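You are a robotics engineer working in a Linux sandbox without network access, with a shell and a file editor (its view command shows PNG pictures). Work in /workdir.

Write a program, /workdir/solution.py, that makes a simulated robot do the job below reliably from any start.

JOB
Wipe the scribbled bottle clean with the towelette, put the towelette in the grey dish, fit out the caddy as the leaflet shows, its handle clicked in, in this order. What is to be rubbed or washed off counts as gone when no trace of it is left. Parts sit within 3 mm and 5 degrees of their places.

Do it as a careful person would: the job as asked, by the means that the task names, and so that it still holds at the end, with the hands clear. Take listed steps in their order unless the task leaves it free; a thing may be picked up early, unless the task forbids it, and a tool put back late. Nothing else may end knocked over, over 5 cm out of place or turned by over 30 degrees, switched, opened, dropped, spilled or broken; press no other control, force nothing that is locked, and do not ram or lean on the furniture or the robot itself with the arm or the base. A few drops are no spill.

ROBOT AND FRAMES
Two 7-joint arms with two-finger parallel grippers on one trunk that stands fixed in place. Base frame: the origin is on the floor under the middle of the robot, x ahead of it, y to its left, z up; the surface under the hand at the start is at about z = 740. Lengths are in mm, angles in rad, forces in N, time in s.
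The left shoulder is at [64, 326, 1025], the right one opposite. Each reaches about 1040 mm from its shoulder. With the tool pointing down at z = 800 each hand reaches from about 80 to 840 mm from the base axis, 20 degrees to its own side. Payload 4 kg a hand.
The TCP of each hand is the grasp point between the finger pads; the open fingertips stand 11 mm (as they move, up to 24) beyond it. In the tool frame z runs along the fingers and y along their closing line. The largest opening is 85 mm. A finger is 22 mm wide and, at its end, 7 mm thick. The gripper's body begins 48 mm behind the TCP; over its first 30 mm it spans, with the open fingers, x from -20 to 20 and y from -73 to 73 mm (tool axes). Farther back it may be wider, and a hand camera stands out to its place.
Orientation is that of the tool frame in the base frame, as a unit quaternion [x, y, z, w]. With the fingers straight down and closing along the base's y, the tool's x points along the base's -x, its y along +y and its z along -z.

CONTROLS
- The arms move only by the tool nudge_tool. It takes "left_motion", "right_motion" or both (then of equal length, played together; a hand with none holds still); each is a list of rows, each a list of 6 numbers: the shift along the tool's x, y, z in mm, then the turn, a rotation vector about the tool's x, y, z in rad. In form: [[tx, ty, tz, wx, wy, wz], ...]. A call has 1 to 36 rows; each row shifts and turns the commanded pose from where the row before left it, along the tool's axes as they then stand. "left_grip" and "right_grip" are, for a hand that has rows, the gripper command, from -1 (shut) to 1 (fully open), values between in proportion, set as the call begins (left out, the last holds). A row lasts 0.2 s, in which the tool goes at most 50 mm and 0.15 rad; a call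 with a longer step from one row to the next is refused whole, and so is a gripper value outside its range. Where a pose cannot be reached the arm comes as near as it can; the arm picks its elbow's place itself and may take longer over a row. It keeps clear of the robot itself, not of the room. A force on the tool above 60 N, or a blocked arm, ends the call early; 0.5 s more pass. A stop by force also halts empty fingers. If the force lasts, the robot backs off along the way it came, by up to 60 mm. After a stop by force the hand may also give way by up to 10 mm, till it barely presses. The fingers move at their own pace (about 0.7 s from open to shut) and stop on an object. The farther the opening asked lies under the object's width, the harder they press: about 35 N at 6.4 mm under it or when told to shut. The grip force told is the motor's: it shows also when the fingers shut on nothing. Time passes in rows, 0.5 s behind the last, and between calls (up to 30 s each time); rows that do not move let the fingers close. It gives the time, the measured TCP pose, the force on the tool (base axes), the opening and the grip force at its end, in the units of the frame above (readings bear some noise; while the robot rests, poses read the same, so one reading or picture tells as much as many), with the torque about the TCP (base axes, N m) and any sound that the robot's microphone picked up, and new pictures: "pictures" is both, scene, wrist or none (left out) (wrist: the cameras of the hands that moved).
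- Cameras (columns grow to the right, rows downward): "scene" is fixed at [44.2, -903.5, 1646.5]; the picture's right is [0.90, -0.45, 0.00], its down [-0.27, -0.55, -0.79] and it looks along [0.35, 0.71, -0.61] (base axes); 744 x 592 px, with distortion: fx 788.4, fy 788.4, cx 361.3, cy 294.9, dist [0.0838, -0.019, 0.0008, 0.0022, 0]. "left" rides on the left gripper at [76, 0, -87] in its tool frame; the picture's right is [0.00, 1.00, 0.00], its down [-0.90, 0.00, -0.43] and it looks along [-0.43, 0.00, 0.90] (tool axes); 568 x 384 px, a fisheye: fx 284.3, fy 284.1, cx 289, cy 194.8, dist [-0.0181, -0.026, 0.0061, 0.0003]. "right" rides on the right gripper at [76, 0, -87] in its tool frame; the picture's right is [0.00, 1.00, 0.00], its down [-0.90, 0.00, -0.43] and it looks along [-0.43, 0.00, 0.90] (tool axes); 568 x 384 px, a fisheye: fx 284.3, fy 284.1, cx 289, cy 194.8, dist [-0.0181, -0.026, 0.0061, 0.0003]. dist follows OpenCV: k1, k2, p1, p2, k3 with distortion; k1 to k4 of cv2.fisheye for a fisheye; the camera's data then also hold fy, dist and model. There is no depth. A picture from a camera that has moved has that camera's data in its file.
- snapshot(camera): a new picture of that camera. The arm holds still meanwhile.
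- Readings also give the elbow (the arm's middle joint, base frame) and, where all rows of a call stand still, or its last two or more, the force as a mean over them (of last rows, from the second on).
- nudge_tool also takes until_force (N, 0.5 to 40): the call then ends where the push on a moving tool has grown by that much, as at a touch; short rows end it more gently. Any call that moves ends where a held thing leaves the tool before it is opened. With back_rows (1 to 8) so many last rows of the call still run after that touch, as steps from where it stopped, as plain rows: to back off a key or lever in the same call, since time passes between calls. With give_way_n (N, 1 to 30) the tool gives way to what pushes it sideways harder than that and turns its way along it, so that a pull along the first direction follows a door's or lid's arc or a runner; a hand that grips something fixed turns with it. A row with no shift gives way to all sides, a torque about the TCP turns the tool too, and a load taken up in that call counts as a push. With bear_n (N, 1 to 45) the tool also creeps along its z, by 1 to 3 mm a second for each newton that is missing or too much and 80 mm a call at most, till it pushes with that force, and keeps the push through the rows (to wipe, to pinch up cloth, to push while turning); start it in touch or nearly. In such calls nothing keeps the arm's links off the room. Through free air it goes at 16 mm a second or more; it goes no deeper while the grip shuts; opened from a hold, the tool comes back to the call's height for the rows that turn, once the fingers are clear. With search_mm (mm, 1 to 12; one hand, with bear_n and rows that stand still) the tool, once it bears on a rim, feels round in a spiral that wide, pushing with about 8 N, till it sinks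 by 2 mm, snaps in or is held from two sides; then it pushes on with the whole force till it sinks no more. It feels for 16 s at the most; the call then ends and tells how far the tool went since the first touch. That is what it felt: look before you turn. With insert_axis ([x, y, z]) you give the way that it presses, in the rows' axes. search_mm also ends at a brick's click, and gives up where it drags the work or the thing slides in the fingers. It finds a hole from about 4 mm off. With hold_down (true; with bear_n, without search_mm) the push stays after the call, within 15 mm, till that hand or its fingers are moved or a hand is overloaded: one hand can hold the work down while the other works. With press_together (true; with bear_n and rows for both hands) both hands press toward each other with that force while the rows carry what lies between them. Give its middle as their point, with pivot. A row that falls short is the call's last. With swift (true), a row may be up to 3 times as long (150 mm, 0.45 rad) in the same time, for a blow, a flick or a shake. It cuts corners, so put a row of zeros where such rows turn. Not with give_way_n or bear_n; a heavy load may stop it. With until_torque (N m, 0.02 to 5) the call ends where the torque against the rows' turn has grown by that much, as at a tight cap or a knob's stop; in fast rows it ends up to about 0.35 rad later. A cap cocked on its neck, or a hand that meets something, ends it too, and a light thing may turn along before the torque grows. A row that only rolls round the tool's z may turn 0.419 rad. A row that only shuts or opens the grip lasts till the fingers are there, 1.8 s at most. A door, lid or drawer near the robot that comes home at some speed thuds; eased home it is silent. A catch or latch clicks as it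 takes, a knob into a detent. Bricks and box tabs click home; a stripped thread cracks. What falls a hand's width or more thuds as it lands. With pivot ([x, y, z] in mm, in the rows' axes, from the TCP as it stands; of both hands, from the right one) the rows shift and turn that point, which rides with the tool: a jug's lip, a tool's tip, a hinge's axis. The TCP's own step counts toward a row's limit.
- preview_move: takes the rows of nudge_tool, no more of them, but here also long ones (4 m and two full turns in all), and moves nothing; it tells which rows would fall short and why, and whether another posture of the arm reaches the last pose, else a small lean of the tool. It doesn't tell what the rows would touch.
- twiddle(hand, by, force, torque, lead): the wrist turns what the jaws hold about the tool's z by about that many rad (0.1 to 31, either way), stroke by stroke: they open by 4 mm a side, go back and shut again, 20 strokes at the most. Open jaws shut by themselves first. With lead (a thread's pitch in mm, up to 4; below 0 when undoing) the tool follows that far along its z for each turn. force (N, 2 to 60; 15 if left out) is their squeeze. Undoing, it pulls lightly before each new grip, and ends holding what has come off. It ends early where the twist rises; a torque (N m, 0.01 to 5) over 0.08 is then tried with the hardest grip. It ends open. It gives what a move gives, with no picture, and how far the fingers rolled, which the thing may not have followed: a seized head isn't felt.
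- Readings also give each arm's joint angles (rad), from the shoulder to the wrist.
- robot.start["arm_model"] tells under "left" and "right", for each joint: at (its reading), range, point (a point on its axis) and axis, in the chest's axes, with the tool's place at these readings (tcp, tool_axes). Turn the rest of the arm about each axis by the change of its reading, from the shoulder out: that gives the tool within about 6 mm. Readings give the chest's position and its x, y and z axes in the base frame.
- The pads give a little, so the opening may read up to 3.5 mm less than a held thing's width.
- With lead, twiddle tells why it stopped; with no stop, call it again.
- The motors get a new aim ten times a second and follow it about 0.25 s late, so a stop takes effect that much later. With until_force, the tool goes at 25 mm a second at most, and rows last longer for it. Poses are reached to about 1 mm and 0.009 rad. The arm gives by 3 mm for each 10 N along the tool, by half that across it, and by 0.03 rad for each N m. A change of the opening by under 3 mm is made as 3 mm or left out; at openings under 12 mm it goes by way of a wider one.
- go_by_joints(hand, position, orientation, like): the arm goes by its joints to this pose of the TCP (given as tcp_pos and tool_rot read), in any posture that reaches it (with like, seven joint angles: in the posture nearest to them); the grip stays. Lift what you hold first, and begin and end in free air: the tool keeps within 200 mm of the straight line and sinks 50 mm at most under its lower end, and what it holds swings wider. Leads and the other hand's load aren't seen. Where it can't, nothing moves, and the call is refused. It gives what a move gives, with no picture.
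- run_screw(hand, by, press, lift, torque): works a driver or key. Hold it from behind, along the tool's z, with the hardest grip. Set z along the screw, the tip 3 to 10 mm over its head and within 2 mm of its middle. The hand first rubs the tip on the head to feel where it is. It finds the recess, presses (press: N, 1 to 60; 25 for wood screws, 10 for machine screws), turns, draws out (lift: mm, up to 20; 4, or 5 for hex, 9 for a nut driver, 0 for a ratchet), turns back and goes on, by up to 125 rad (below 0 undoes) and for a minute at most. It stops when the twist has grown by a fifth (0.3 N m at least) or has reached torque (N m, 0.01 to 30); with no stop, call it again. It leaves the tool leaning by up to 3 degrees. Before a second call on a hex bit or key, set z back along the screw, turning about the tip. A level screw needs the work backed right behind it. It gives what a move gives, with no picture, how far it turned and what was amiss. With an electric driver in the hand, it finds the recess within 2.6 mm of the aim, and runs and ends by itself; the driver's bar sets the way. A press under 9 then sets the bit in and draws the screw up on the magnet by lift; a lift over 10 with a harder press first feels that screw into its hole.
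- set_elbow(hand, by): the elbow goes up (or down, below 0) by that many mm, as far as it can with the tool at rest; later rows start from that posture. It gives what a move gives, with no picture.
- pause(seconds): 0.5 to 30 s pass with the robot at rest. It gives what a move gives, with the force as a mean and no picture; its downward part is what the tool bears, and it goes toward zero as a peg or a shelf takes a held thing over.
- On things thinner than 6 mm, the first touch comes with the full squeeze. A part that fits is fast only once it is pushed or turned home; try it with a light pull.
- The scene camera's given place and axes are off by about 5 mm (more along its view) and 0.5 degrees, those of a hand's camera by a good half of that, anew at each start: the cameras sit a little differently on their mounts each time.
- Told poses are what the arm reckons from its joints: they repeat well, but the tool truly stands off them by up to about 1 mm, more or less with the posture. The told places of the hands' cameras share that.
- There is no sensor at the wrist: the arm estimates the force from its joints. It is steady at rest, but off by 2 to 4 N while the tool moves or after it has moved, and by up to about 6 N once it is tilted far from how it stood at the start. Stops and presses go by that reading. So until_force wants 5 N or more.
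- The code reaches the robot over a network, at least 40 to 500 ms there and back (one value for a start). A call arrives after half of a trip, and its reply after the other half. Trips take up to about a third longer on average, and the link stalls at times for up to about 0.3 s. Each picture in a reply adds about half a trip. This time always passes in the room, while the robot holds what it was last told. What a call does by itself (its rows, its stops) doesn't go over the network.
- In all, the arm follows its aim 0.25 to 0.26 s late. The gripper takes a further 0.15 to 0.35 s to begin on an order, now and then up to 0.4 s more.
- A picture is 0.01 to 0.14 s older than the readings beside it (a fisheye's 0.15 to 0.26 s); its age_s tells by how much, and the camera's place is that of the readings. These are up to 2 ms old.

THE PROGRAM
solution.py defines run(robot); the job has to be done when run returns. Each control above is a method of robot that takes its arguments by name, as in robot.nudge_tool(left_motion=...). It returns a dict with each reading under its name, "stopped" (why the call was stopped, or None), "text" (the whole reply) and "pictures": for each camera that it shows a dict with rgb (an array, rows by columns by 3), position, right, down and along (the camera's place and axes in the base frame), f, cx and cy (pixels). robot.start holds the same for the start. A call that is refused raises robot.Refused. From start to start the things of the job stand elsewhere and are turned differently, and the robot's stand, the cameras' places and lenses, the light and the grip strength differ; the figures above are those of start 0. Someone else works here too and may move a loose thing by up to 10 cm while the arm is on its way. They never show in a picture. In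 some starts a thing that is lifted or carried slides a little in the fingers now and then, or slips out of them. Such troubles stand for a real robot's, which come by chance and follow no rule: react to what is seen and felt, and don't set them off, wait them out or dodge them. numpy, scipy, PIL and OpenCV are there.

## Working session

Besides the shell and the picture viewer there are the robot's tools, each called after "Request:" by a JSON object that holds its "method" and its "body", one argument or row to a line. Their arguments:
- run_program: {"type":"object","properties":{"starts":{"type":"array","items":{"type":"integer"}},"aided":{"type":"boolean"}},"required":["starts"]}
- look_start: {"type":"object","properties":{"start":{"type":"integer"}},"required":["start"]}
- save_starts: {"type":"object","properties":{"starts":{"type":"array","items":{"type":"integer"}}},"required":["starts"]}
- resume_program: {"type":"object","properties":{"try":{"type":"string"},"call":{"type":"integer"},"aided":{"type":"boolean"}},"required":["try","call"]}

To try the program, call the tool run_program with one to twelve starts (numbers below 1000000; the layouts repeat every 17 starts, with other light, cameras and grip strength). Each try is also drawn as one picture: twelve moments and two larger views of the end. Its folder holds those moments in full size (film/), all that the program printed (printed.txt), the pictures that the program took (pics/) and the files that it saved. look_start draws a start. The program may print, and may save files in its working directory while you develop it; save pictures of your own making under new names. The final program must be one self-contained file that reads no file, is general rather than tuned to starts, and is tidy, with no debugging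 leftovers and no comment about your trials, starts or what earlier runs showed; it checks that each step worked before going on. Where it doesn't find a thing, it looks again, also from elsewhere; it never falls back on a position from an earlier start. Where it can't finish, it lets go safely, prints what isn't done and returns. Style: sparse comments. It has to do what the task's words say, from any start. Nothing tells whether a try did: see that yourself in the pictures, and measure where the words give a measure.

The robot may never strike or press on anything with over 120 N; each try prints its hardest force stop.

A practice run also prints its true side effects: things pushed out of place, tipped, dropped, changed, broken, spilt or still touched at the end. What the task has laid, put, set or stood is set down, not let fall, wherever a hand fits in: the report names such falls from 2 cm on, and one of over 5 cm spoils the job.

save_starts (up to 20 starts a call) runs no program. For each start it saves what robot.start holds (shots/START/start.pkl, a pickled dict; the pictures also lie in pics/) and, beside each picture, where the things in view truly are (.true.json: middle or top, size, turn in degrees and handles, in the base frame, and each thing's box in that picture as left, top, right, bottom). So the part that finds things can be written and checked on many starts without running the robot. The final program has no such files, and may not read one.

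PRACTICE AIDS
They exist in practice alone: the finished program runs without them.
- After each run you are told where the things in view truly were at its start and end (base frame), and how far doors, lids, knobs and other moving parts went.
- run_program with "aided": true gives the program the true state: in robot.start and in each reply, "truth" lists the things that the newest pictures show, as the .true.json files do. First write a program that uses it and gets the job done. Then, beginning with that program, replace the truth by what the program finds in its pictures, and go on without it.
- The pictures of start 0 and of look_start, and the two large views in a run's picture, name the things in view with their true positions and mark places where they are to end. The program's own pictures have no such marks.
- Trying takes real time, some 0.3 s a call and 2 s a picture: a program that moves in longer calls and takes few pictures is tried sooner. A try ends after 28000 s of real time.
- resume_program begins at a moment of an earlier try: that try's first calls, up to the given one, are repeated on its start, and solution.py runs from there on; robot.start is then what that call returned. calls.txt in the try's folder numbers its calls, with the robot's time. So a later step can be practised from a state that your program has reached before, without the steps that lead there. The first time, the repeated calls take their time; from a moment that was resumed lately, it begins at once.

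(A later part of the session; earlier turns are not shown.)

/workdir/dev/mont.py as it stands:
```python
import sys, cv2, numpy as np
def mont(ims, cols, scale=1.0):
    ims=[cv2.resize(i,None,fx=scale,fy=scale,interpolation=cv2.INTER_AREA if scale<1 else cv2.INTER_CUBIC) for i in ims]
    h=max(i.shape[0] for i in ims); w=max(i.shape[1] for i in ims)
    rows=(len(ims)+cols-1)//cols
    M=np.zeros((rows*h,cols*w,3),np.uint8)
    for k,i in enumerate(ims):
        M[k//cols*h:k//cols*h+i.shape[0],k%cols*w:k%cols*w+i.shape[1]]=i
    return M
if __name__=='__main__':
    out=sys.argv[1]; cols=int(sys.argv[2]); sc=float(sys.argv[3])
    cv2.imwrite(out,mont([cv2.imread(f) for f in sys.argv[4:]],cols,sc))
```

```bash
cd /workdir; cat dev/src/30_vision.py dev/src/35_finding.py
```

```text
# ---------------------------------------------------------------- pictures

MOUNT = frame((76, 0, -87.4), (0, 1, 0), unit((-0.431, 0, 0.902)))
WOOD_RGB = np.array([120.0, 90.0, 50.0])


def colour_features(rgb):
    r, g, b = np.moveaxis(np.log(rgb + 6.0), -1, 0)
    return np.stack([(r + g + b) / 3, r - g, g - b], -1)


def colour_table():
    """The chance of each colour class, for 48 levels a channel on a square-root scale."""
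    levels = ((np.arange(48) + 0.5) / 48) ** 2 * 300
    features = colour_features(np.stack(np.meshgrid(levels, levels, levels, indexing='ij'), -1).reshape(-1, 3))
    table = np.zeros((len(features), FLOOR + 1))
    for colour, weight, *numbers in PALETTE:
        root = np.zeros((3, 3))
        root[np.triu_indices(3)] = numbers[3:]
        squares = (((features - numbers[:3]) @ root) ** 2).sum(1)
        table[:, colour] += weight * np.prod(np.diag(root)) * (1 + squares / 12) ** -7.5
    return (table / (table.sum(1, keepdims=True) + 0.01)).astype(np.float32)


def likeness():
    """How far each class (columns) may stand for a thing's colour (rows)."""
    alike = np.eye(PRINT + 1, FLOOR + 1, dtype=np.float32)
    alike[PRINT] = 0.6
    alike[PRINT, [WOOD, BROWN, PALE, CREAM, SKY, FLOOR]] = 0, 0.3, 1, 1, 1, 1
    alike[PALE, [CREAM, SKY, FLOOR]] = 0.9, 0.9, 0.7
    alike[CREAM, [PALE, FLOOR]] = 0.85
    alike[SKY, PALE] = 0.7
    alike[BROWN, WOOD] = 0.35
    alike[DARK, [PURPLE, FLOOR]] = 0.5
    alike[PURPLE, DARK] = 0.6
    return alike


def box_hits(origin, rays, boxes, grow=0.0, rounded=0.0):
    """How far each ray goes before it enters one of the boxes."""
    nearest = np.full(len(rays), np.inf)
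    slopes = 1 / np.where(np.abs(rays) < 1e-9, 1e-9, rays)
    for middle, half, radius in boxes:
        size = np.maximum(half + grow - rounded * radius * np.array([1, 1, 0]), 0.3)
        centre, spread = (middle - origin) * slopes, size * np.abs(slopes)
        enter, leave = (centre - spread).max(1), (centre + spread).min(1)
        nearest = np.where((enter < leave) & (enter > 0), np.minimum(nearest, enter), nearest)
    return nearest


class Camera:
    """A hand's fisheye, with the correction of its mount as far as it is known."""

    def __init__(self, picture):
        self.focal, self.centre = np.array([picture['f'], picture['fy']]), np.array([picture['cx'], picture['cy']])
        self.dist = picture['dist']
        self.size = np.array(picture['rgb'].shape[1::-1])
        self.correction = np.eye(4)
        self.gain = np.ones(3)
        offsets = (np.dstack(np.meshgrid(*[np.arange(1.5, n, 4) for n in self.size])) - self.centre) / self.focal
        angles = np.linspace(0, 1.4, 100)
        angle = np.interp(np.linalg.norm(offsets, axis=-1), self.bent(angles), angles)[..., None]
        self.rays = np.dstack([unit(offsets) * np.sin(angle), np.cos(angle)])
        self.lit = angle[..., 0] < 1.04

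    def bent(self, angle):
        a, (k1, k2, k3, k4) = angle * angle, self.dist
        return angle * (1 + a * (k1 + a * (k2 + a * (k3 + a * k4))))

    def project(self, points):
        """Pixel columns and rows of points in the camera's axes, and whether the picture holds them."""
        x, y, z = np.moveaxis(points, -1, 0)
        radius = np.sqrt(x * x + y * y) + 1e-6
        angle = np.arctan2(radius, z)
        scale = self.bent(angle) / radius
        u, v = x * scale * self.focal[0] + self.centre[0], y * scale * self.focal[1] + self.centre[1]
        inside = (angle < 1.04) & (u > 1) & (u < self.size[0] - 2) & (v > 1) & (v < self.size[1] - 2)
        return np.where(inside, u, 0), np.where(inside, v, 0), inside


class View:
    """A picture of a hand's camera, with its colours evened out on the table's wood."""
    table = match = None

    def __init__(self, camera, picture, tcp, balls, number):
        self.camera, self.number = camera, number
        self.told = frame(tcp, picture['right'], picture['along'])
        self.told = shift(tcp) @ turn(rotvec(self.told)) @ shift(MOUNT[:3, :3].T @ MOUNT[:3, 3])
        self.robot = self.ball_depth(*balls)
        self.raw = picture['rgb']
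        small = cv2.resize(self.raw, None, fx=0.25, fy=0.25, interpolation=cv2.INTER_AREA)[camera.lit] + 1.0
        red, green = small[:, 0] / small[:, 1], small[:, 1] / small[:, 2]
        wood = small[(red > 1.17) & (red < 1.75) & (green > 1.35) & (green < 2.9) & (small[:, 1] > 22)]
        if len(wood) > 300:
            camera.gain = WOOD_RGB / np.median(wood, 0)
        self.gain = camera.gain
        if View.table is None:
            View.table = colour_table()
            View.match = View.table @ likeness().T
        levels = np.minimum(np.sqrt(self.rgb() / 300) * 48, 47).astype(np.int32)
        self.codes = (levels[..., 0] * 48 + levels[..., 1]) * 48 + levels[..., 2]
        self.depths = {}
        self.over_table = np.ones_like(camera.lit)

    def rgb(self):
        return cv2.GaussianBlur(self.raw * self.gain.astype(np.float32), (0, 0), 0.7)

    @property
    def pose(self):
        return self.told @ self.camera.correction

    @property
    def eye(self):
        return self.pose[:3, 3]

    def project(self, points):
        return self.camera.project(carry(inverse(self.pose), points))

    def code(self, u, v):
        return self.codes[(v + 0.5).astype(int), (u + 0.5).astype(int)]

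    def ground(self):
        """Where the ray of every fourth pixel meets the table's plane."""
        rays = self.camera.rays @ self.pose[:3, :3].T
        return self.eye + rays * (self.eye[2] - TABLE) / np.maximum(-rays[..., 2:], 1e-3)

    def ball_depth(self, middles, radii):
        middles = carry(inverse(self.pose), middles)
        ahead = (middles[:, 2] > 0) & (np.linalg.norm(middles, axis=1) > radii + 8)
        middles, radii = middles[ahead].astype(np.float32), radii[ahead].astype(np.float32) + 1.5
        along = self.camera.rays.astype(np.float32) @ middles.T
        inside = along ** 2 - (middles ** 2).sum(1) + radii ** 2
        return np.where((inside > 0) & (along > 0), along - radii, np.inf).min(-1, initial=np.inf)

    def depth(self, thing):
        """The distance to a thing's boxes, for every fourth pixel."""
        key = np.round(inverse(thing.pose) @ self.pose * (200, 200, 200, 0.5)).tobytes()
        if self.depths.get(thing, (None,))[0] != key:
            T = inverse(thing.pose) @ self.pose
            rays = self.camera.rays.reshape(-1, 3) @ T[:3, :3].T
            depth = np.full(len(rays), np.inf, np.float32)
            along = rays @ (thing.middle - T[:3, 3])
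            near = ((thing.middle - T[:3, 3]) ** 2).sum() - along ** 2 < (np.linalg.norm(thing.half) + 5) ** 2
            depth[near] = box_hits(T[:3, 3], rays[near], thing.boxes, 1.5)
            self.depths[thing] = key, depth.reshape(self.camera.lit.shape)
        return self.depths[thing][1]


def coarse(grid, u, v):
    return grid[(v / 4).astype(int), (u / 4).astype(int)]


# ---------------------------------------------------------------- finding things

FACE_X, FACE_Z = np.arange(-18, 18.1, 0.5), np.arange(3, 96, 0.5)
MOUNT_PLAY = np.array([2.5, 2.5, 4, 0.005, 0.005, 0.005])


def twist(steps):
    return stacked(Rotation.from_rotvec(steps[..., 3:].reshape(-1, 3)), steps[..., :3].reshape(-1, 3))


def twist_rows(T, points, ways):
    """How a twist of the frame T moves the points along the ways."""
    local, ways = carry(inverse(T), points), ways @ T[:3, :3]
    return np.c_[ways, np.cross(local, ways)]


class Sight:
    """What one view can tell about one thing, given what else is known to stand in it."""

    def __init__(self, view, thing, others):
        self.view, self.thing = view, thing
        self.near = view.robot
        self.trust = np.where(view.over_table, 1.0, 0.1 if thing.colour in (PALE, PRINT) else 0.6)
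        for other in others:
            if other.pose is not None and other.since <= view.number:
                view.depth(other)
            if other in view.depths:
                depth = view.depths[other][1]
                self.near = np.minimum(self.near, depth)
                if other.colour in (thing.colour, PRINT):
                    covered = ndimage.binary_dilation(np.isfinite(depth))
                    self.trust[covered] = 0.4 if other.colour == PRINT and thing.colour != PALE else 0.1

    def evidence(self, poses):
        """For each pose: the pixels that fit the thing less those that don't, and all that should show it."""
        thing, view = self.thing, self.view
        seen_from = (inverse(view.pose) @ poses).astype(np.float32)
        turned = seen_from[:, :3, :3].transpose(0, 2, 1)
        points = thing.points.astype(np.float32) @ turned + seen_from[:, None, :3, 3]
        facing = -np.einsum('nsi,nsi->ns', thing.normals.astype(np.float32) @ turned, points)
        distance = np.sqrt(np.einsum('nsi,nsi->ns', points, points))
        u, v, shown = view.camera.project(points)
        shown &= (facing > 0) & (coarse(self.near, u, v) > distance - 8)
        pixels = shown * facing * thing.patch * view.camera.focal[0] ** 2 / np.maximum(distance, 60) ** 3
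        fit = 2 * View.match[view.code(u, v), thing.colours] - 1
        return (pixels * np.where(fit > 0, fit * coarse(self.trust, u, v), fit)).sum(1), pixels.sum(1)

    def skin(self, pose, points, normals):
        """The colours at points of the thing's surface, and how squarely each is seen."""
        view = self.view
        toward = carry(inverse(pose), view.eye) - points
        u, v, shown = view.project(carry(pose, points))
        shown &= coarse(self.near, u, v) > np.linalg.norm(toward, axis=-1) - 8
        rgb = cv2.remap(view.rgb(), u.astype(np.float32), v.astype(np.float32), cv2.INTER_LINEAR)
        return rgb, shown * np.maximum((unit(toward) * normals).sum(-1), 0)

    def marks(self, pose):
        """Where thin light lines lie on the front of the scribbled bottle, and where that can be told."""
        x, z = np.meshgrid(FACE_X, FACE_Z)
        bulge = np.clip((np.abs(x) - 10) / 17, 0, 1)
        rgb, square = self.skin(pose, np.dstack([x, -1 - 15 * np.sqrt(1 - bulge ** 2), z]), (0, -1, 0))
        level = np.log(cv2.GaussianBlur(rgb[..., 1], (0, 0), 0.8) + 12)
        clear = ndimage.minimum_filter(square, (13, 5)) > 0.2
        return clear * (level - ndimage.grey_opening(ndimage.median_filter(level, 3), (19, 1))), clear

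    def edges(self, pose):
        """Points of the outline and of colour borders in plain view, their outward ways, and both colours."""
        thing, view = self.thing, self.view
        eye = carry(inverse(pose), view.eye)
        toward = unit(eye - thing.edge_points)
        front = np.einsum('nfi,ni->nf', thing.edge_faces[..., :3], toward) > 0
        colours = thing.edge_faces[..., 3].astype(int)
        border = front.all(1) & (colours[:, 0] != colours[:, 1])
        across = np.cross(toward, thing.edge_runs)
        length = np.linalg.norm(across, axis=1)
        keep = ((front[:, 0] != front[:, 1]) | border) & (length > 0.3 * np.linalg.norm(thing.edge_runs, axis=1))
        points, border, length = thing.edge_points[keep], border[keep], length[keep]
        ways = unit(across[keep]) * np.where(front[keep, :1], 1, -1)
        inner = np.where(front[keep, 0], *colours[keep].T)
        outer = np.where(border, colours[keep, 1], -1)
        distance = np.linalg.norm(points - eye, axis=1)
        beside = box_hits(eye, unit(points + 3 * ways - eye), thing.boxes, -0.5, 0.3)
        keep = border | np.isinf(beside) | ((beside > distance - 6) & (inner != thing.colour))
        points, ways = carry(pose, points), ways @ pose[:3, :3].T
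        u, v, shown = view.project(points)
        keep &= shown & (coarse(ndimage.minimum_filter(self.near, 3), u, v) > distance - 8)
        return points[keep], ways[keep], inner[keep], outer[keep], length[keep]

    def measure(self, pose, reach):
        """Looks across each edge for the place where it truly lies.

        Returns the points, their outward ways in pixels a millimetre, the pixels that each is off, and weights.
        """
        view = self.view
        points, ways, inner, outer, length = self.edges(pose)
        if not len(points):
            return points, ways, length, length
        scale = view.camera.focal[0] / np.linalg.norm(points - view.eye, axis=1)[:, None]
        steps = np.arange(-reach - 3, reach + 3.5)
        u, v, shown = view.project(points[:, None] + steps[:, None] * (ways / scale)[:, None])
        codes = view.code(u, v)
        own = np.where(outer[:, None] < 0, View.match[codes, inner[:, None]],
                       (1 + View.table[codes, inner[:, None]] - View.table[codes, outer[:, None]]) / 2)
        drop = (own[:, 1:-5] + own[:, 2:-4] - own[:, 4:-2] - own[:, 5:-1]) / 2
        best = (drop * np.exp(-0.5 * (steps[3:-3] / (reach + 1)) ** 2)).argmax(1)
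        rows = np.arange(len(points))
        window = rows[:, None], best[:, None] + np.arange(7)
        rgb = cv2.remap(view.raw, *(a[window].astype(np.float32) for a in (u, v)), cv2.INTER_LINEAR) ** 2.0
        slope = np.einsum('nsi,ni->ns', np.diff(rgb, axis=1), unit(rgb[:, 5] - rgb[:, 1]))
        slope = np.maximum(slope * (0.5, 1, 1, 1, 1, 0.5), 0) ** 2 + 1e-6
        off = best - reach + slope @ (np.arange(6) - 2.5) / slope.sum(1)
        found = (drop[rows, best] > 0.3) & shown.all(1)
        return points, ways * scale, off, found * np.minimum(length * scale[:, 0] / 4, 1)


class Scene:
    """The things of the job, the pictures of them, and the search for their poses."""

    def __init__(self):
        self.bottles = make_bottles()
        self.scribbled = self.bottles[0]
        self.dividers = (make_divider('long divider', 113.5), make_divider('first short divider', 69.5),
                         make_divider('second short divider', 69.5))
        self.handle, self.caddy, self.dish = make_handle(), make_caddy(), make_dish()
        self.stand, self.leaflet, self.towelette = make_stand(), make_leaflet(), make_towelette()
        self.slots = dict(zip((self.handle, *self.dividers),
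                              (shift(0, 60, 6), shift(0, 20, 5), shift(0, -20, 5), shift(0, -60, 5))))
        self.things = [self.leaflet, self.caddy, self.dish, self.stand, self.towelette, *self.slots, *self.bottles]
        self.views = []
        self.count = 0
        self.table_sides = None
        self.random = np.random.default_rng(1)

    def add_view(self, camera, picture, tcp, balls):
        view = View(camera, picture, tcp, balls, self.count)
        if self.table_sides is not None:
            view.over_table = self.inside_table(view.ground()) > 6
        self.count += 1
        self.views = self.views[-15:] + [view]
        return view

    def inside_table(self, points):
        return -(points[..., :2] @ self.table_sides[:, :2].T + self.table_sides[:, 2]).max(-1)

    def find_table(self, views):
        grid = np.stack(np.meshgrid(np.arange(100, 1200, 8), np.arange(-800, 1000, 8), TABLE), -1)[:, :, 0]
        wood = np.zeros(grid.shape[:2])
        for view in views:
            u, v, shown = view.project(grid)
            wood = np.maximum(wood, shown * View.table[view.code(u, v), WOOD])
        labels, count = ndimage.label(ndimage.binary_opening(wood > 0.8, np.ones((4, 4))))
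        if not count:
            raise Trouble('the table is not in view')
        top = labels == 1 + np.bincount(labels.ravel())[1:].argmax()
        self.table_sides = ConvexHull(grid[top][:, :2]).equations
        for view in self.views:
            view.over_table = self.inside_table(view.ground()) > 6

    def sights(self, thing, views):
        return [Sight(view, thing, [other for other in self.things if other is not thing]) for view in views]

    @staticmethod
    def score(sights, poses):
        return np.concatenate([sum(sight.evidence(poses[i:i + 400])[0] for sight in sights)
                               for i in range(0, len(poses), 400)])

    @staticmethod
    def agreement(sights, pose):
        """The share of a thing's pixels that fit, from -1 to 1, and their number."""
        fit, pixels = np.sum([sight.evidence(pose[None]) for sight in sights], 0)[:, 0]
        return fit / max(pixels, 1), pixels

    def spots(self, sights, probes, size, around=None, radius=np.inf, count=8):
        """Places over which the views agree with the probes, each a height and a colour."""
        heights, colours = np.array(probes).T
        grid = np.stack(np.meshgrid(np.arange(150, 1050, 8), np.arange(-650, 700, 8), heights), -1)
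        valid = self.inside_table(grid[:, :, 0]) > 0
        if around is not None:
            valid &= np.linalg.norm(grid[:, :, 0, :2] - around[:2], axis=-1) < radius
        votes, points = np.zeros(valid.shape), grid[valid]
        for sight in sights:
            u, v, shown = sight.view.project(points)
            shown &= coarse(sight.near, u, v) > np.linalg.norm(points - sight.view.eye, axis=-1) - 25
            fit = View.match[sight.view.code(u, v), colours.astype(int)]
            votes[valid] += (shown * (fit * coarse(sight.trust, u, v) - 0.4 * (1 - fit))).sum(1)
        votes = ndimage.gaussian_filter(np.maximum(votes, 0), max(size / 16, 0.8))
        peaks = np.argwhere((votes == ndimage.maximum_filter(votes, 2 * round(size / 16) + 3)) & (votes > 0))
        peaks = peaks[np.argsort(-votes[tuple(peaks.T)])[:count]]
        return grid[peaks[:, 0], peaks[:, 1], 0, :2]

    @staticmethod
    def resting(spots, rest, middle, yaws=12):
        """Poses of a thing at rest, with a point of it over each spot."""
        rest = shift(*-carry(rest, middle)[:2], 0) @ rest
        return np.array([upright(x, y, TABLE, 2 * math.pi * k / yaws) @ rest
                         for x, y in spots for k in range(yaws)]).reshape(-1, 4, 4)

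    def climb(self, sights, poses, steps, rounds=11):
        """Improves the best of the poses by ever smaller random steps, and returns the winner."""
        middle = sights[0].thing.middle
        scores = self.score(sights, poses)
        for k in range(rounds):
            best = np.argsort(-scores)[:max(round(20 * 0.72 ** k), 2)]
            poses, brood = poses[best], 14 + 2 * k
            draws = self.random.normal(size=(len(poses), brood, 6)) * steps * 0.76 ** k
            draws *= self.random.random(draws.shape) < 0.7
            draws[:, 0] = 0
            moves, young = twist(draws), np.repeat(poses, brood, 0)
            centres = carry(young, middle[None])[:, 0]
            moves[:, :3, 3] += centres - np.einsum('nij,nj->ni', moves[:, :3, :3], centres)
            young = moves @ young
            scores = self.score(sights, young).reshape(-1, brood)
            poses, scores = young[np.arange(len(poses)) * brood + scores.argmax(1)], scores.max(1)
        return poses[scores.argmax()]

    def adjust(self, fits, reaches=(6, 4, 2, 2), cameras=()):
        """Fits outlines by least squares. Each fit is (sights, pose, pivot, play of a twist about the pivot).

        The mounts of the cameras named are corrected too. Returns the poses.
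        """
        play = np.concatenate([fit[3] for fit in fits] + [MOUNT_PLAY] * len(cameras))
        state = np.zeros((len(fits) + len(cameras), 6))
        for row, camera in zip(state[len(fits):], cameras):
            row[:] = *camera.correction[:3, 3], *rotvec(camera.correction)
        poses = [fit[1] for fit in fits]
        for reach in reaches:
            blocks, offs, weights = [np.zeros((0, len(play)))], [[]], [[]]
            for i, (sights, _, pivot, _) in enumerate(fits):
                for sight in sights:
                    points, ways, off, weight = sight.measure(poses[i], reach)
                    rows = np.zeros((len(off), *state.shape))
                    rows[:, i] = twist_rows(pivot, points, ways)
                    if sight.view.camera in cameras:
                        rows[:, len(fits) + cameras.index(sight.view.camera)] = -twist_rows(sight.view.pose, points, ways)
                    blocks.append(rows.reshape(len(off), len(play)))
                    offs.append(off)
                    weights.append(weight * min(1, 30 / max(weight.sum(), 1)))
            rows, off, weight = np.vstack(blocks), np.concatenate(offs), np.concatenate(weights)
            step = np.zeros(len(play))
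            for width in reach * np.array([0.8, 0.5, 0.35, 0.35]):
                pull = weight / (1 + ((off - rows @ step) / width) ** 2) / 0.7 ** 2
                step = np.linalg.solve(rows.T * pull @ rows + np.diag(play ** -2.0),
                                       rows.T @ (pull * off) - state.ravel() / play ** 2)
            state += step.reshape(state.shape)
            moves = twist(state)
            poses = [pivot @ move @ inverse(pivot) @ pose for move, (_, pose, pivot, _) in zip(moves, fits)]
            for camera, move in zip(cameras, moves[len(fits):]):
                camera.correction = move
        return poses

    @staticmethod
    def outline_share(sights, pose):
        """The share of a thing's edges that are found where they should be."""
        found = [sight.measure(pose, 2) for sight in sights]
        hits = sum(((weight > 0) & (np.abs(off) < 1.6)).sum() for _, _, off, weight in found)
        return hits / max(sum(len(off) for _, _, off, _ in found), 10)

    def search(self, thing, views, around=None, radius=np.inf, rests=None):
        """The best pose of a thing that rests on the table, and how well it fits."""
        sights, poses = self.sights(thing, views), []
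        for rest in rests or thing.rests[:1]:
            points = carry(rest, thing.points)
            axis = carry(rest, thing.middle) * np.c_[np.ones((4, 2)), (0.25, 0.8, 1.4, 1.95)]
            colours = thing.colours[np.linalg.norm(points - axis[:, None], axis=-1).argmin(1)]
            spots = self.spots(sights, np.c_[TABLE + axis[:, 2], colours], np.sort(thing.half)[1], around, radius)
            poses.append(self.resting(spots, rest, thing.middle))
        poses = np.concatenate(poses)
        if not len(poses):
            return None, -1
        size = min(max(thing.half.max() / 6, 10), 25)
        pose = self.climb(sights, poses, np.array([size, size, 0, 0, 0, 0.25]))
        return pose, self.agreement(sights, pose)[0]

    def tumbled(self, sights, around, radius, last):
        """The best pose of a thing that may lean or lie on something in any way."""
        thing = sights[0].thing
        anchor = np.array([0, 0, 130.0]) if thing is self.handle else thing.middle
        colour = PALE if thing is self.handle else thing.colour
        turns = Rotation.random(260, random_state=self.random)
        seeds = [stacked(turns, (x, y, z) - turns.apply(anchor))
                 for z in TABLE + np.array([20, 45, 75, 105, 140])
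                 for x, y in self.spots(sights, [(z, colour)], 20, around, radius, 3)]
        seeds += [] if last is None else [[raised(last, dz) for dz in range(-100, 1, 4)]]
        if not seeds:
            return None
        poses = np.concatenate(seeds)
        poses = poses[carry(poses, thing.points[::6])[..., 2].min(1) > TABLE - 12]
        return self.climb(sights, poses, np.array([12, 12, 12, 0.3, 0.3, 0.3]), 15) if len(poses) else None

    def cloth_heap(self, pose, views):
        """The middle of the pale patch on the table near a pose, or None."""
        steps = np.arange(-110, 111, 4)
        grid = pose[:3, 3] + np.stack(np.meshgrid(steps, steps, 6), -1)[:, :, 0]
        votes = np.zeros(grid.shape[:2])
        for sight in self.sights(self.towelette, views):
            u, v, shown = sight.view.project(grid)
            shown &= coarse(sight.near, u, v) > np.linalg.norm(grid - sight.view.eye, axis=-1) - 10
            fit = 2 * View.match[sight.view.code(u, v), PALE] - 1
            votes += shown * np.where(fit > 0, fit * (coarse(sight.trust, u, v) > 0.5), 1.5 * fit)
        depth = ndimage.distance_transform_edt(np.pad(votes > 0.3, 1))[1:-1, 1:-1]
        return grid[depth > 0.75 * depth.max()].mean(0) if depth.max() > 3.5 else None

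    def find_leaflet(self, views):
        """The leaflet leans back at the far side of the table."""
        sights = self.sights(self.leaflet, views)
        poses = np.array([upright(x, y, TABLE, yaw - math.pi / 2) for x in range(700, 1100, 30)
                          for y in range(-400, 500, 40) for yaw in (-0.3, 0, 0.3)])
        return self.climb(sights, poses, np.array([20, 25, 0, 0, 0, 0.12]))

    def find_kit(self, views, members):
        """Finds the stand by the parts that wait in it."""
        kit = make_kit({thing: self.slots[thing] for thing in members})
        others = [thing for thing in self.things if thing is not self.stand and thing not in members]
        sights = [Sight(view, kit, others) for view in views]
        sleeve = carry(self.slots[self.handle], (0, 0, 130))
        poses = self.resting(self.spots(sights, [(TABLE + sleeve[2], PALE)], 24, count=12), np.eye(4), sleeve, 48)
        if self.stand.pose is not None:
            poses = np.concatenate([poses, [self.stand.pose]])
        if not len(poses):
            return None, -1
        pose = self.climb(sights, poses, np.array([12, 12, 0, 0, 0, 0.08]), 13)
        return pose, self.agreement(sights, pose)[0]
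```

```bash
cd /workdir; cat dev/src/40_cell.py dev/hook.py dev/lab.py dev/logs.py
```

```text
# ---------------------------------------------------------------- looking

SURVEY = {'right': ((480, -300, -90), (600, -90, -90), (620, -350, 90), (480, -110, 90)),
          'left': ((560, 330, 90), (590, 90, 90), (460, 230, -90), (580, 480, -90))}


def aimed(eye, target, up):
    """The tool pose whose camera, at eye, shows the target above the fingers."""
    way = unit(target - eye)
    return frame(eye, unit(up - way * (up @ way)), way) @ turn(0, 0.26, 0) @ shift(-MOUNT[:3, 3])


class Cell(Scene):
    """The robot in the scene: it takes pictures and keeps track of where things are."""

    def __init__(self, robot):
        super().__init__()
        self.robot, self.reply = robot, dict(robot.start)
        self.hands = self.left, self.right = Hand(self, 'left'), Hand(self, 'right')
        self.cameras = {hand.side: Camera(robot.start['pictures'][hand.side]) for hand in self.hands}
        self.bundle = make_bundle()
        self.walls = [block((-300, 120), (-340, 340), (0, 1130))]
        self.waiting = list(self.slots)
        self.fitted = []
        self.sounds = []

    def call(self, name, **arguments):
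        try:
            reply = getattr(self.robot, name)(**arguments)
        except self.robot.Refused as refusal:
            raise Trouble(f'{name} was refused: {refusal}')
        self.reply.update(reply)
        self.sounds += [line for line in reply['text'].splitlines() if line.startswith('heard')]
        return reply

    def holder(self, thing):
        return next((hand for hand in self.hands if hand.load is thing), None)

    def distance(self, points, radii, ignore=()):
        """The free distance round each ball."""
        free = points[:, 2] - TABLE + 1.5
        for wall in self.walls:
            free = np.minimum(free, box_distance(points, wall))
        for thing in self.things:
            if thing.pose is not None and thing not in ignore:
                local = carry(inverse(thing.pose), points)
                near = (np.abs(local - thing.middle) - thing.half).max(1) < radii + 80
                if near.any():
                    free[near] = np.minimum(free[near], thing.distance(local[near]))
        return free - radii

    def look(self, hand):
        """Takes a picture, and doubts every thing that it does not show in its place."""
        hand.send([hand.aim], pictures='wrist')
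        balls = [h.balls(h.load is self.bundle) for h in self.hands]
        view = self.add_view(self.cameras[hand.side], self.reply['pictures'][hand.side], hand.reading('tcp_pos'),
                             (np.vstack([b[0] for b in balls]), np.concatenate([b[1] for b in balls])))
        for h in self.hands:
            if h.load not in (None, self.bundle):
                pose = h.at @ inverse(h.grasp)
                distance, angle = gap(pose, h.load.pose)
                h.load.moved(pose, view.number if distance > 0.5 or angle > 0.004 else h.load.since, IN_HAND)
        for thing in self.things:
            if thing.pose is None or thing.doubted or thing in (self.stand, self.leaflet) or self.holder(thing):
                continue
            sight = self.sights(thing, [view])[0]
            sight.trust[:] = 1
            share, pixels = self.agreement([sight], thing.pose)
            if pixels > 300 and share < (0.45 if thing in (self.caddy, self.dish) else -0.2):
                self.doubt(thing, view.number)
        return view

    def doubt(self, thing, since):
        thing.doubted, thing.since, thing.front_known = True, since, False

    def views_of(self, thing, most=8):
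        return [view for view in self.views if view.number >= thing.since][-most:]

    def hidden(self, eye, points, ignore=()):
        """The share of the points that something hides from the eye."""
        lengths = np.linalg.norm(points - eye, axis=1)
        rays, hit = (points - eye) / lengths[:, None], np.zeros(len(points), bool)
        for thing in self.things:
            if thing.pose is not None and thing not in ignore:
                hit |= box_hits(carry(inverse(thing.pose), eye), rays @ thing.pose[:3, :3], thing.boxes) < lengths - 6
        for hand in self.hands:
            if hand.busy:
                middles, radii = hand.balls(False)
                along = np.clip(rays @ (middles - eye).T, 0, lengths[:, None])
                hit |= (np.linalg.norm(eye + along[..., None] * rays[:, None] - middles, axis=-1) < radii).any(1)
        return hit.mean()

    def peek(self, points, reach=260, heights=(1.45, 1.15, 0.85), toward=None, unlike=(), ignore=()):
        """Brings a free camera to where it sees the points, if possible from a new side, and takes a picture."""
        points = np.atleast_2d(points)
        target, options = points.mean(0), []
        for height in heights:
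            for side in np.arange(-math.pi, math.pi, math.pi / 8):
                way = math.cos(height) * heading(side + (toward or 0)) + math.sin(height) * UP
                eye = target + reach * way
                cost = 5 * self.hidden(eye, points, ignore) + (0 if toward is None else 2.5 * abs(side))
                cost += sum(6 * max(way @ unit(view.eye - target) - 0.6, 0) for view in unlike)
                poses = np.array([aimed(eye, target, heading(a)) for a in np.arange(8) * math.pi / 4])
                for hand in self.hands:
                    if not hand.busy and hand.load in (None, self.bundle):
                        effort = np.linalg.norm(eye - hand.aim[:3, 3]) / 600 + (hand.load is not None)
                        spins = np.linalg.norm(rotvec(inverse(hand.aim) @ poses), axis=1)
                        options += [(cost + effort + 0.25 * spin + 3 * max(0.3 - slack, 0), hand, T)
                                    for T, spin, slack in zip(poses, spins, hand.slack(poses)) if slack > 0.04]
        tries = 0
        for _, hand, T in sorted(options, key=lambda option: option[0]):
            apart = 5.0 if hand.other.busy else None
            if hand.room(T[None], FULL_OPENING, hand.load, hand.grasp, apart=apart)[0] < 22:
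                continue
            if not hand.other.busy and np.linalg.norm(hand.other.at[:2, 3] - target[:2]) < 250:
                hand.other.park()
            try:
                hand.travel(T, None if hand.load else FULL_OPENING)
            except NoWay:
                tries += 1
                if tries == 4:
                    break
            else:
                return self.look(hand)
        raise Trouble('no camera gets a view of the place')

    def tour(self):
        """Pictures of the whole table from above."""
        views = []
        for hand in (self.right, self.left):
            if hand.busy or hand.load not in (None, self.bundle):
                continue
            if not hand.other.busy:
                hand.other.park()
            for x, y, yaw in SURVEY[hand.side]:
                try:
                    hand.travel(hanging((x, y, 1085), math.radians(yaw)), None if hand.load else FULL_OPENING)
                except NoWay:
                    continue
                views.append(self.look(hand))
        return views

    def survey(self):
        """Finds everything and corrects the mounts of both cameras on the way."""
        self.left.raise_elbow(self.left.rest)
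        x, y, yaw = SURVEY['right'][0]
        self.right.raise_elbow(hanging((x, y, 1085), math.radians(yaw)))
        views = self.tour()
        self.find_table(views)
        shares = {}
        for thing in (self.caddy, self.leaflet, self.dish, self.towelette, self.stand, *self.bottles, self.leaflet):
            if thing is self.leaflet:
                thing.pose = self.find_leaflet(views)
            elif thing is self.stand:
                pose, shares[thing] = self.find_kit(views, self.waiting)
                self.set_stand(pose, 0)
            else:
                thing.pose, shares[thing] = self.search(thing, views)
        sure = [thing for thing in (self.caddy, self.dish, *self.bottles, *self.slots)
                if shares[self.stand if thing in self.slots else thing] > 0.25]
        fits = [(self.sights(thing, views), thing.pose, thing.pivot, thing.play) for thing in sure]
        for thing, pose in zip(sure, self.adjust(fits, (6, 4, 3, 2, 2), list(self.cameras.values()))):
            thing.pose = pose
        for thing, share in shares.items():
            if share <= 0.25:
                self.doubt(self.handle if thing is self.stand else thing, 0)
        self.clear_doubts()
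        self.fence()

    def fence(self):
        """What lies beyond the things of the job has not been looked at, so the hands keep out of it."""
        corners = np.vstack([carry(thing.pose, thing.balls[:, :3]) for thing in self.things])
        far, left, right = corners[:, 0].max(), corners[:, 1].max() + 90, min(corners[:, 1].min(), -420) - 110
        self.walls += [block((0, 1500), (left, 1500), (0, 870)), block((0, 1500), (-1500, right), (0, 870)),
                       block((far + 20, 2000), (-1500, 1500), (0, 2000))]

    def set_stand(self, pose, since):
        if pose is not None:
            self.stand.moved(pose, since, STANDING)
            for thing in self.waiting:
                thing.moved(pose @ self.slots[thing], since, IN_SLOT)

    def set_caddy(self, pose, since):
        """What is in the caddy goes with it."""
        for thing in self.fitted:
            thing.pose = pose @ inverse(self.caddy.pose) @ thing.pose
            thing.since = max(thing.since, since)
        self.caddy.moved(pose, since, STANDING)

    def track(self, thing, most=8):
        """Refines a thing's pose on the pictures since it last moved; the newest must show it there."""
        view = self.views[-1]
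        newest = self.sights(thing, [view])
        if not thing.doubted:
            pose = self.adjust([(newest, thing.pose, thing.pivot, thing.play)], (9, 5, 3, 2))[0]
            if self.outline_share(newest, pose) < 0.3:
                self.doubt(thing, view.number)
        if thing.doubted:
            raise Trouble(f'the {thing.name} is not where it was')
        if np.linalg.norm(carry(pose, thing.middle) - thing.centre) > 3.5:
            thing.since = view.number
        views = self.views_of(thing, most)
        if len(views) > 1:
            pose = self.adjust([(self.sights(thing, views), pose, thing.pivot, thing.play)], (3, 2))[0]
        if thing is self.caddy:
            self.set_caddy(pose, thing.since)
        thing.pose = pose

    def check_grasp(self, hand):
        """Measures how the load sits in the fingers; it may have slid or tipped."""
        thing, tool = hand.load, hand.at
        sights = self.sights(thing, self.views_of(thing, 4))
        down = -tool[2, :3] * (1, 0, 1)
        steps = np.array([(*slide * down, 0, tip, 0) for slide in np.arange(-4, 34, 2.0)
                          for tip in np.arange(-9, 10) * 0.04])
        poses = tool @ twist(steps) @ inverse(hand.grasp)
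        pixels = self.agreement(sights, thing.pose)[1]
        scores = self.score(sights, poses) / max(pixels, 1) - np.abs(steps) @ (0.004, 0, 0.004, 0, 0.4, 0)
        pose = self.adjust([(sights, poses[scores.argmax()], tool, IN_HAND)], (8, 5, 3, 2, 2))[0]
        thing.pose, hand.grasp = pose, inverse(pose) @ tool

    def clear_doubts(self):
        for _ in range(3):
            for thing in self.things:
                if thing.doubted:
                    self.locate(thing)

    def locate(self, thing):
        """Finds a thing that has fallen or was moved, looking from more and more places."""
        last, thing.pose = thing.pose, None
        target = np.array([560.0, 0, TABLE + 30]) if last is None else carry(last, thing.middle)
        around = None if last is None else target.copy()
        try:
            for attempt in range(9):
                if attempt == 4:
                    views, around = self.tour(), None
                else:
                    target[2] = min(target[2], TABLE + 50)
                    cloud = target + np.array([(0, 0, 0), (50, 0, 0), (-50, 0, 0), (0, 50, 0), (0, -50, 0)])
                    self.peek(cloud, 310, unlike=self.views_of(thing, 2), ignore=(thing,))
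                    views = self.views_of(thing, 3 + attempt // 2)
                if len(views) < 2:
                    continue
                pose, play, sure = self.hunt(thing, views, around, last)
                if sure:
                    break
                if pose is not None:
                    target = carry(pose, thing.middle)
            else:
                raise GiveUp(f'the {thing.name} cannot be found')
        finally:
            thing.pose = last
        self.found(thing, pose, play, views[0].number)

    def hunt(self, thing, views, around, last):
        """The likeliest pose of a thing, the play that this pose has, and whether the pictures bear it out."""
        sights, guesses = self.sights(thing, views), []
        radius = np.inf if around is None else 330
        if thing in self.waiting:
            stand = self.find_kit(views, self.waiting)[0]
            guesses += [] if stand is None else [(stand @ self.slots[thing], IN_SLOT, 1.1)]
        guesses.append((self.search(thing, views, around, radius, thing.rests)[0], STANDING, 1.1))
        if thing.grasps:
            guesses.append((self.tumbled(sights, around, radius, last), LOOSE, 1.0))
        best = -np.inf, None, None
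        for pose, play, favour in guesses:
            if pose is not None:
                thing.pose = pose
                pose = self.adjust([(sights, pose, thing.pivot, play)], (5, 3, 2))[0]
                thing.pose = None
                best = max(best, (favour * self.score(sights, pose[None])[0], pose, play), key=lambda b: b[0])
        _, pose, play = best
        if pose is None:
            return None, None, False
        seen = [self.agreement([sight], pose) for sight in sights]
        seen = [share for share, pixels in seen if pixels > 200]
        if thing is self.towelette:
            return pose, play, len(seen) > 1 and self.cloth_heap(pose, views) is not None
        outline = self.outline_share(sights, pose)
        return pose, play, len(seen) > 1 and min(seen) > -0.2 and np.mean(seen) > 0.1 and outline > 0.35

    def found(self, thing, pose, play, since):
        if thing is self.caddy:
            self.set_caddy(pose, since)
        elif play is IN_SLOT:
            self.set_stand(upright(*carry(pose, -self.slots[thing][:3, 3])[:2], TABLE, yaw_of(pose)), since)
        for group in (self.fitted, self.waiting):
            if thing in group and play is not IN_SLOT:
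                group.remove(thing)
        thing.moved(pose, since, play)

# ---- development logging
import pickle as _pickle, time as _time, traceback as _tb
class _Logged:
    def __init__(s, robot):
        s._r = robot; s.Refused = robot.Refused; s.start = robot.start; s.log = []; s.note = ''
        s._add('start', {}, robot.start)
    def _add(s, name, kw, r):
        d = {k: v for k, v in r.items() if k not in ('pictures',)}
        d['pictures'] = {c: {k: v for k, v in p.items() if k != 'rgb'} for c, p in r.get('pictures', {}).items()}
        s.log.append((name, kw, d, s.note))
    def __getattr__(s, name):
        f = getattr(s._r, name)
        def g(**kw):
            r = f(**kw); s._add(name, kw, r)
            if len(s.log) % 40 == 0: s.save()
            return r
        return g
    def save(s):
        _pickle.dump(s.log, open('log.pkl', 'wb'))
_run = run
def run(robot):
    r = _Logged(robot)
    np.set_printoptions(suppress=True, precision=2, linewidth=200)
    import sys, io
    out = sys.stdout; sys.stdout = open('out.txt', 'w', buffering=1); t0 = _time.time()
    try:
        _run(r)
    except Exception:
        _tb.print_exc(file=sys.stdout)
    finally:
        r.save(); sys.stdout.close(); sys.stdout = out
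        print('real', round(_time.time() - t0), 'cpu', round(_time.process_time()), ''.join(open('out.txt').readlines()[-2:])[-300:])
"""offline helpers: from lab import *"""
import sys, os, glob, pickle, time, types, math
sys.path.insert(0,'/workdir/dev')
import numpy as np, cv2
from logs import load, rgb
from mont import mont
np.set_printoptions(suppress=True, precision=2, linewidth=200)
for _f in sorted(glob.glob('/workdir/dev/src/*.py')):
    exec(compile(open(_f).read(), _f, 'exec'), globals())
NAMES={'scribbled bottle':'conditioner bottle','hair oil bottle':'hair oil','bath foam bottle':'bath foam','hand cream tube':'hand cream','deodorant stick':'deodorant','talc shaker':'talc','carrying handle':'handle','toiletry caddy':'caddy','grey dish':'dish','divider stand':'stand'}
SURVEYS=sorted(os.path.basename(p) for p in glob.glob('/workdir/runs/011_*'))+['006_start6','007_start5','007_start7']
def true_poses(r):
    out={}; k=0
    for t in r.get('truth',[]):
        if 'centre' not in t: continue
        n=NAMES.get(t['name'],t['name'])
        if n=='short divider': n=('second','first')[k]+' '+n; k+=1
        if n=='towelette': out[n]=shift(*t['centre']); continue
        if 'foot_top_z' not in t or t.get('tilt',0)>3 and n!='leaflet': continue
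        out[n]=upright(*t['centre'][:2],t['foot_top_z'][0],math.radians(t['yaw']))
    return out
class Stub:
    def __init__(s,log):
        s.robot=types.SimpleNamespace(start=log[0][2]); s.reply=dict(log[0][2]); s.left,s.right=Hand(s,'left'),Hand(s,'right')
def views_of(run,pick=lambda note:note=='survey'):
    log=load(run); c=Stub(log); cams={}; out=[]; truth={}
    for i,(n,kw,r,note) in enumerate(log):
        c.reply.update(r); truth.update(true_poses(r))
        if not pick(note): continue
        for side,p in r['pictures'].items():
            if side=='scene': continue
            rgb(p); cams.setdefault(side,Camera(p))
            b=[h.balls() for h in (c.left,c.right)]
            v=View(cams[side],p,r[side+'_tcp_pos'],(np.vstack([b[0][0],b[1][0]]),np.r_[b[0][1],b[1][1]]),len(out))
            v.truth=dict(truth); v.side=side; v.note=note; v.call=i; out.append(v)
    return out
def draw(v,things,scale=2,col=(0,255,255),im=None):
    if im is None: im=cv2.resize(np.clip(v.rgb()*1.2,0,255).astype(np.uint8)[...,::-1],None,fx=scale,fy=scale,interpolation=cv2.INTER_CUBIC)
    for t in things:
        if t.pose is None or not t.parts: continue
        P=Sight(v,t,[o for o in things if o is not t]).edges(t.pose)[0]; u,w,ok=v.project(P)
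        for a,b in zip(u[ok],w[ok]): cv2.circle(im,(int(((a+.5)*scale-.5)*8),int(((b+.5)*scale-.5)*8)),6,col,-1,cv2.LINE_AA,3)
    return im
def err(t,T,pose=None):
    D=inverse(T)@(t.pose if pose is None else pose)
    return np.r_[(t.pose if pose is None else pose)[:2,3]-T[:2,3],math.degrees(wrap(yaw_of(D),2*math.pi if t.name in('hair oil','stand','leaflet') else math.pi))*(t.name not in('talc','towelette'))]
import pickle, glob, cv2, numpy as np, os
def load(run):
    run=glob.glob(f'/workdir/runs/{run:03d}_*')[0] if isinstance(run,int) else glob.glob('/workdir/runs/*'+run)[0] if '/' not in run else run
    log=pickle.load(open(run+'/log.pkl','rb'))
    files={c:sorted(glob.glob(f'{run}/pics/*_{c}.png')) for c in ('left','right','scene')}
    for name,kw,r,note in log:
        for c,p in r['pictures'].items():
            p['file']=files[c].pop(0) if files[c] else None
    return log
def rgb(p):
    if 'rgb' not in p: p['rgb']=np.ascontiguousarray(cv2.imread(p['file'])[...,::-1])
    return p['rgb']
def brief(log,a=0,b=None):
    for i,(name,kw,r,note) in list(enumerate(log))[a:b]:
        h='left' if 'left_motion' in kw or kw.get('hand')=='left' else 'right'
        if h+'_tcp_pos' not in r: print(i,name,note); continue
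        print(i,name[:5],h[0],len(kw.get(h+'_motion',[])),{k:(round(v,2) if isinstance(v,float) else v) for k,v in kw.items() if 'motion' not in k and k not in('position','orientation','like','hand')},'t',r['time_s'],r[h+'_tcp_pos'],'F',r[h+'_wrist_force'],'w',r[h+'_opening'],r[h+'_finger_force'],(r['stopped'] or '')[:70],note,[v for k,v in r.items() if 'sound' in k or 'hear' in k] or '')
if __name__=='__main__':
    import sys
    brief(load(sys.argv[1]),*map(int,sys.argv[2:]))
```

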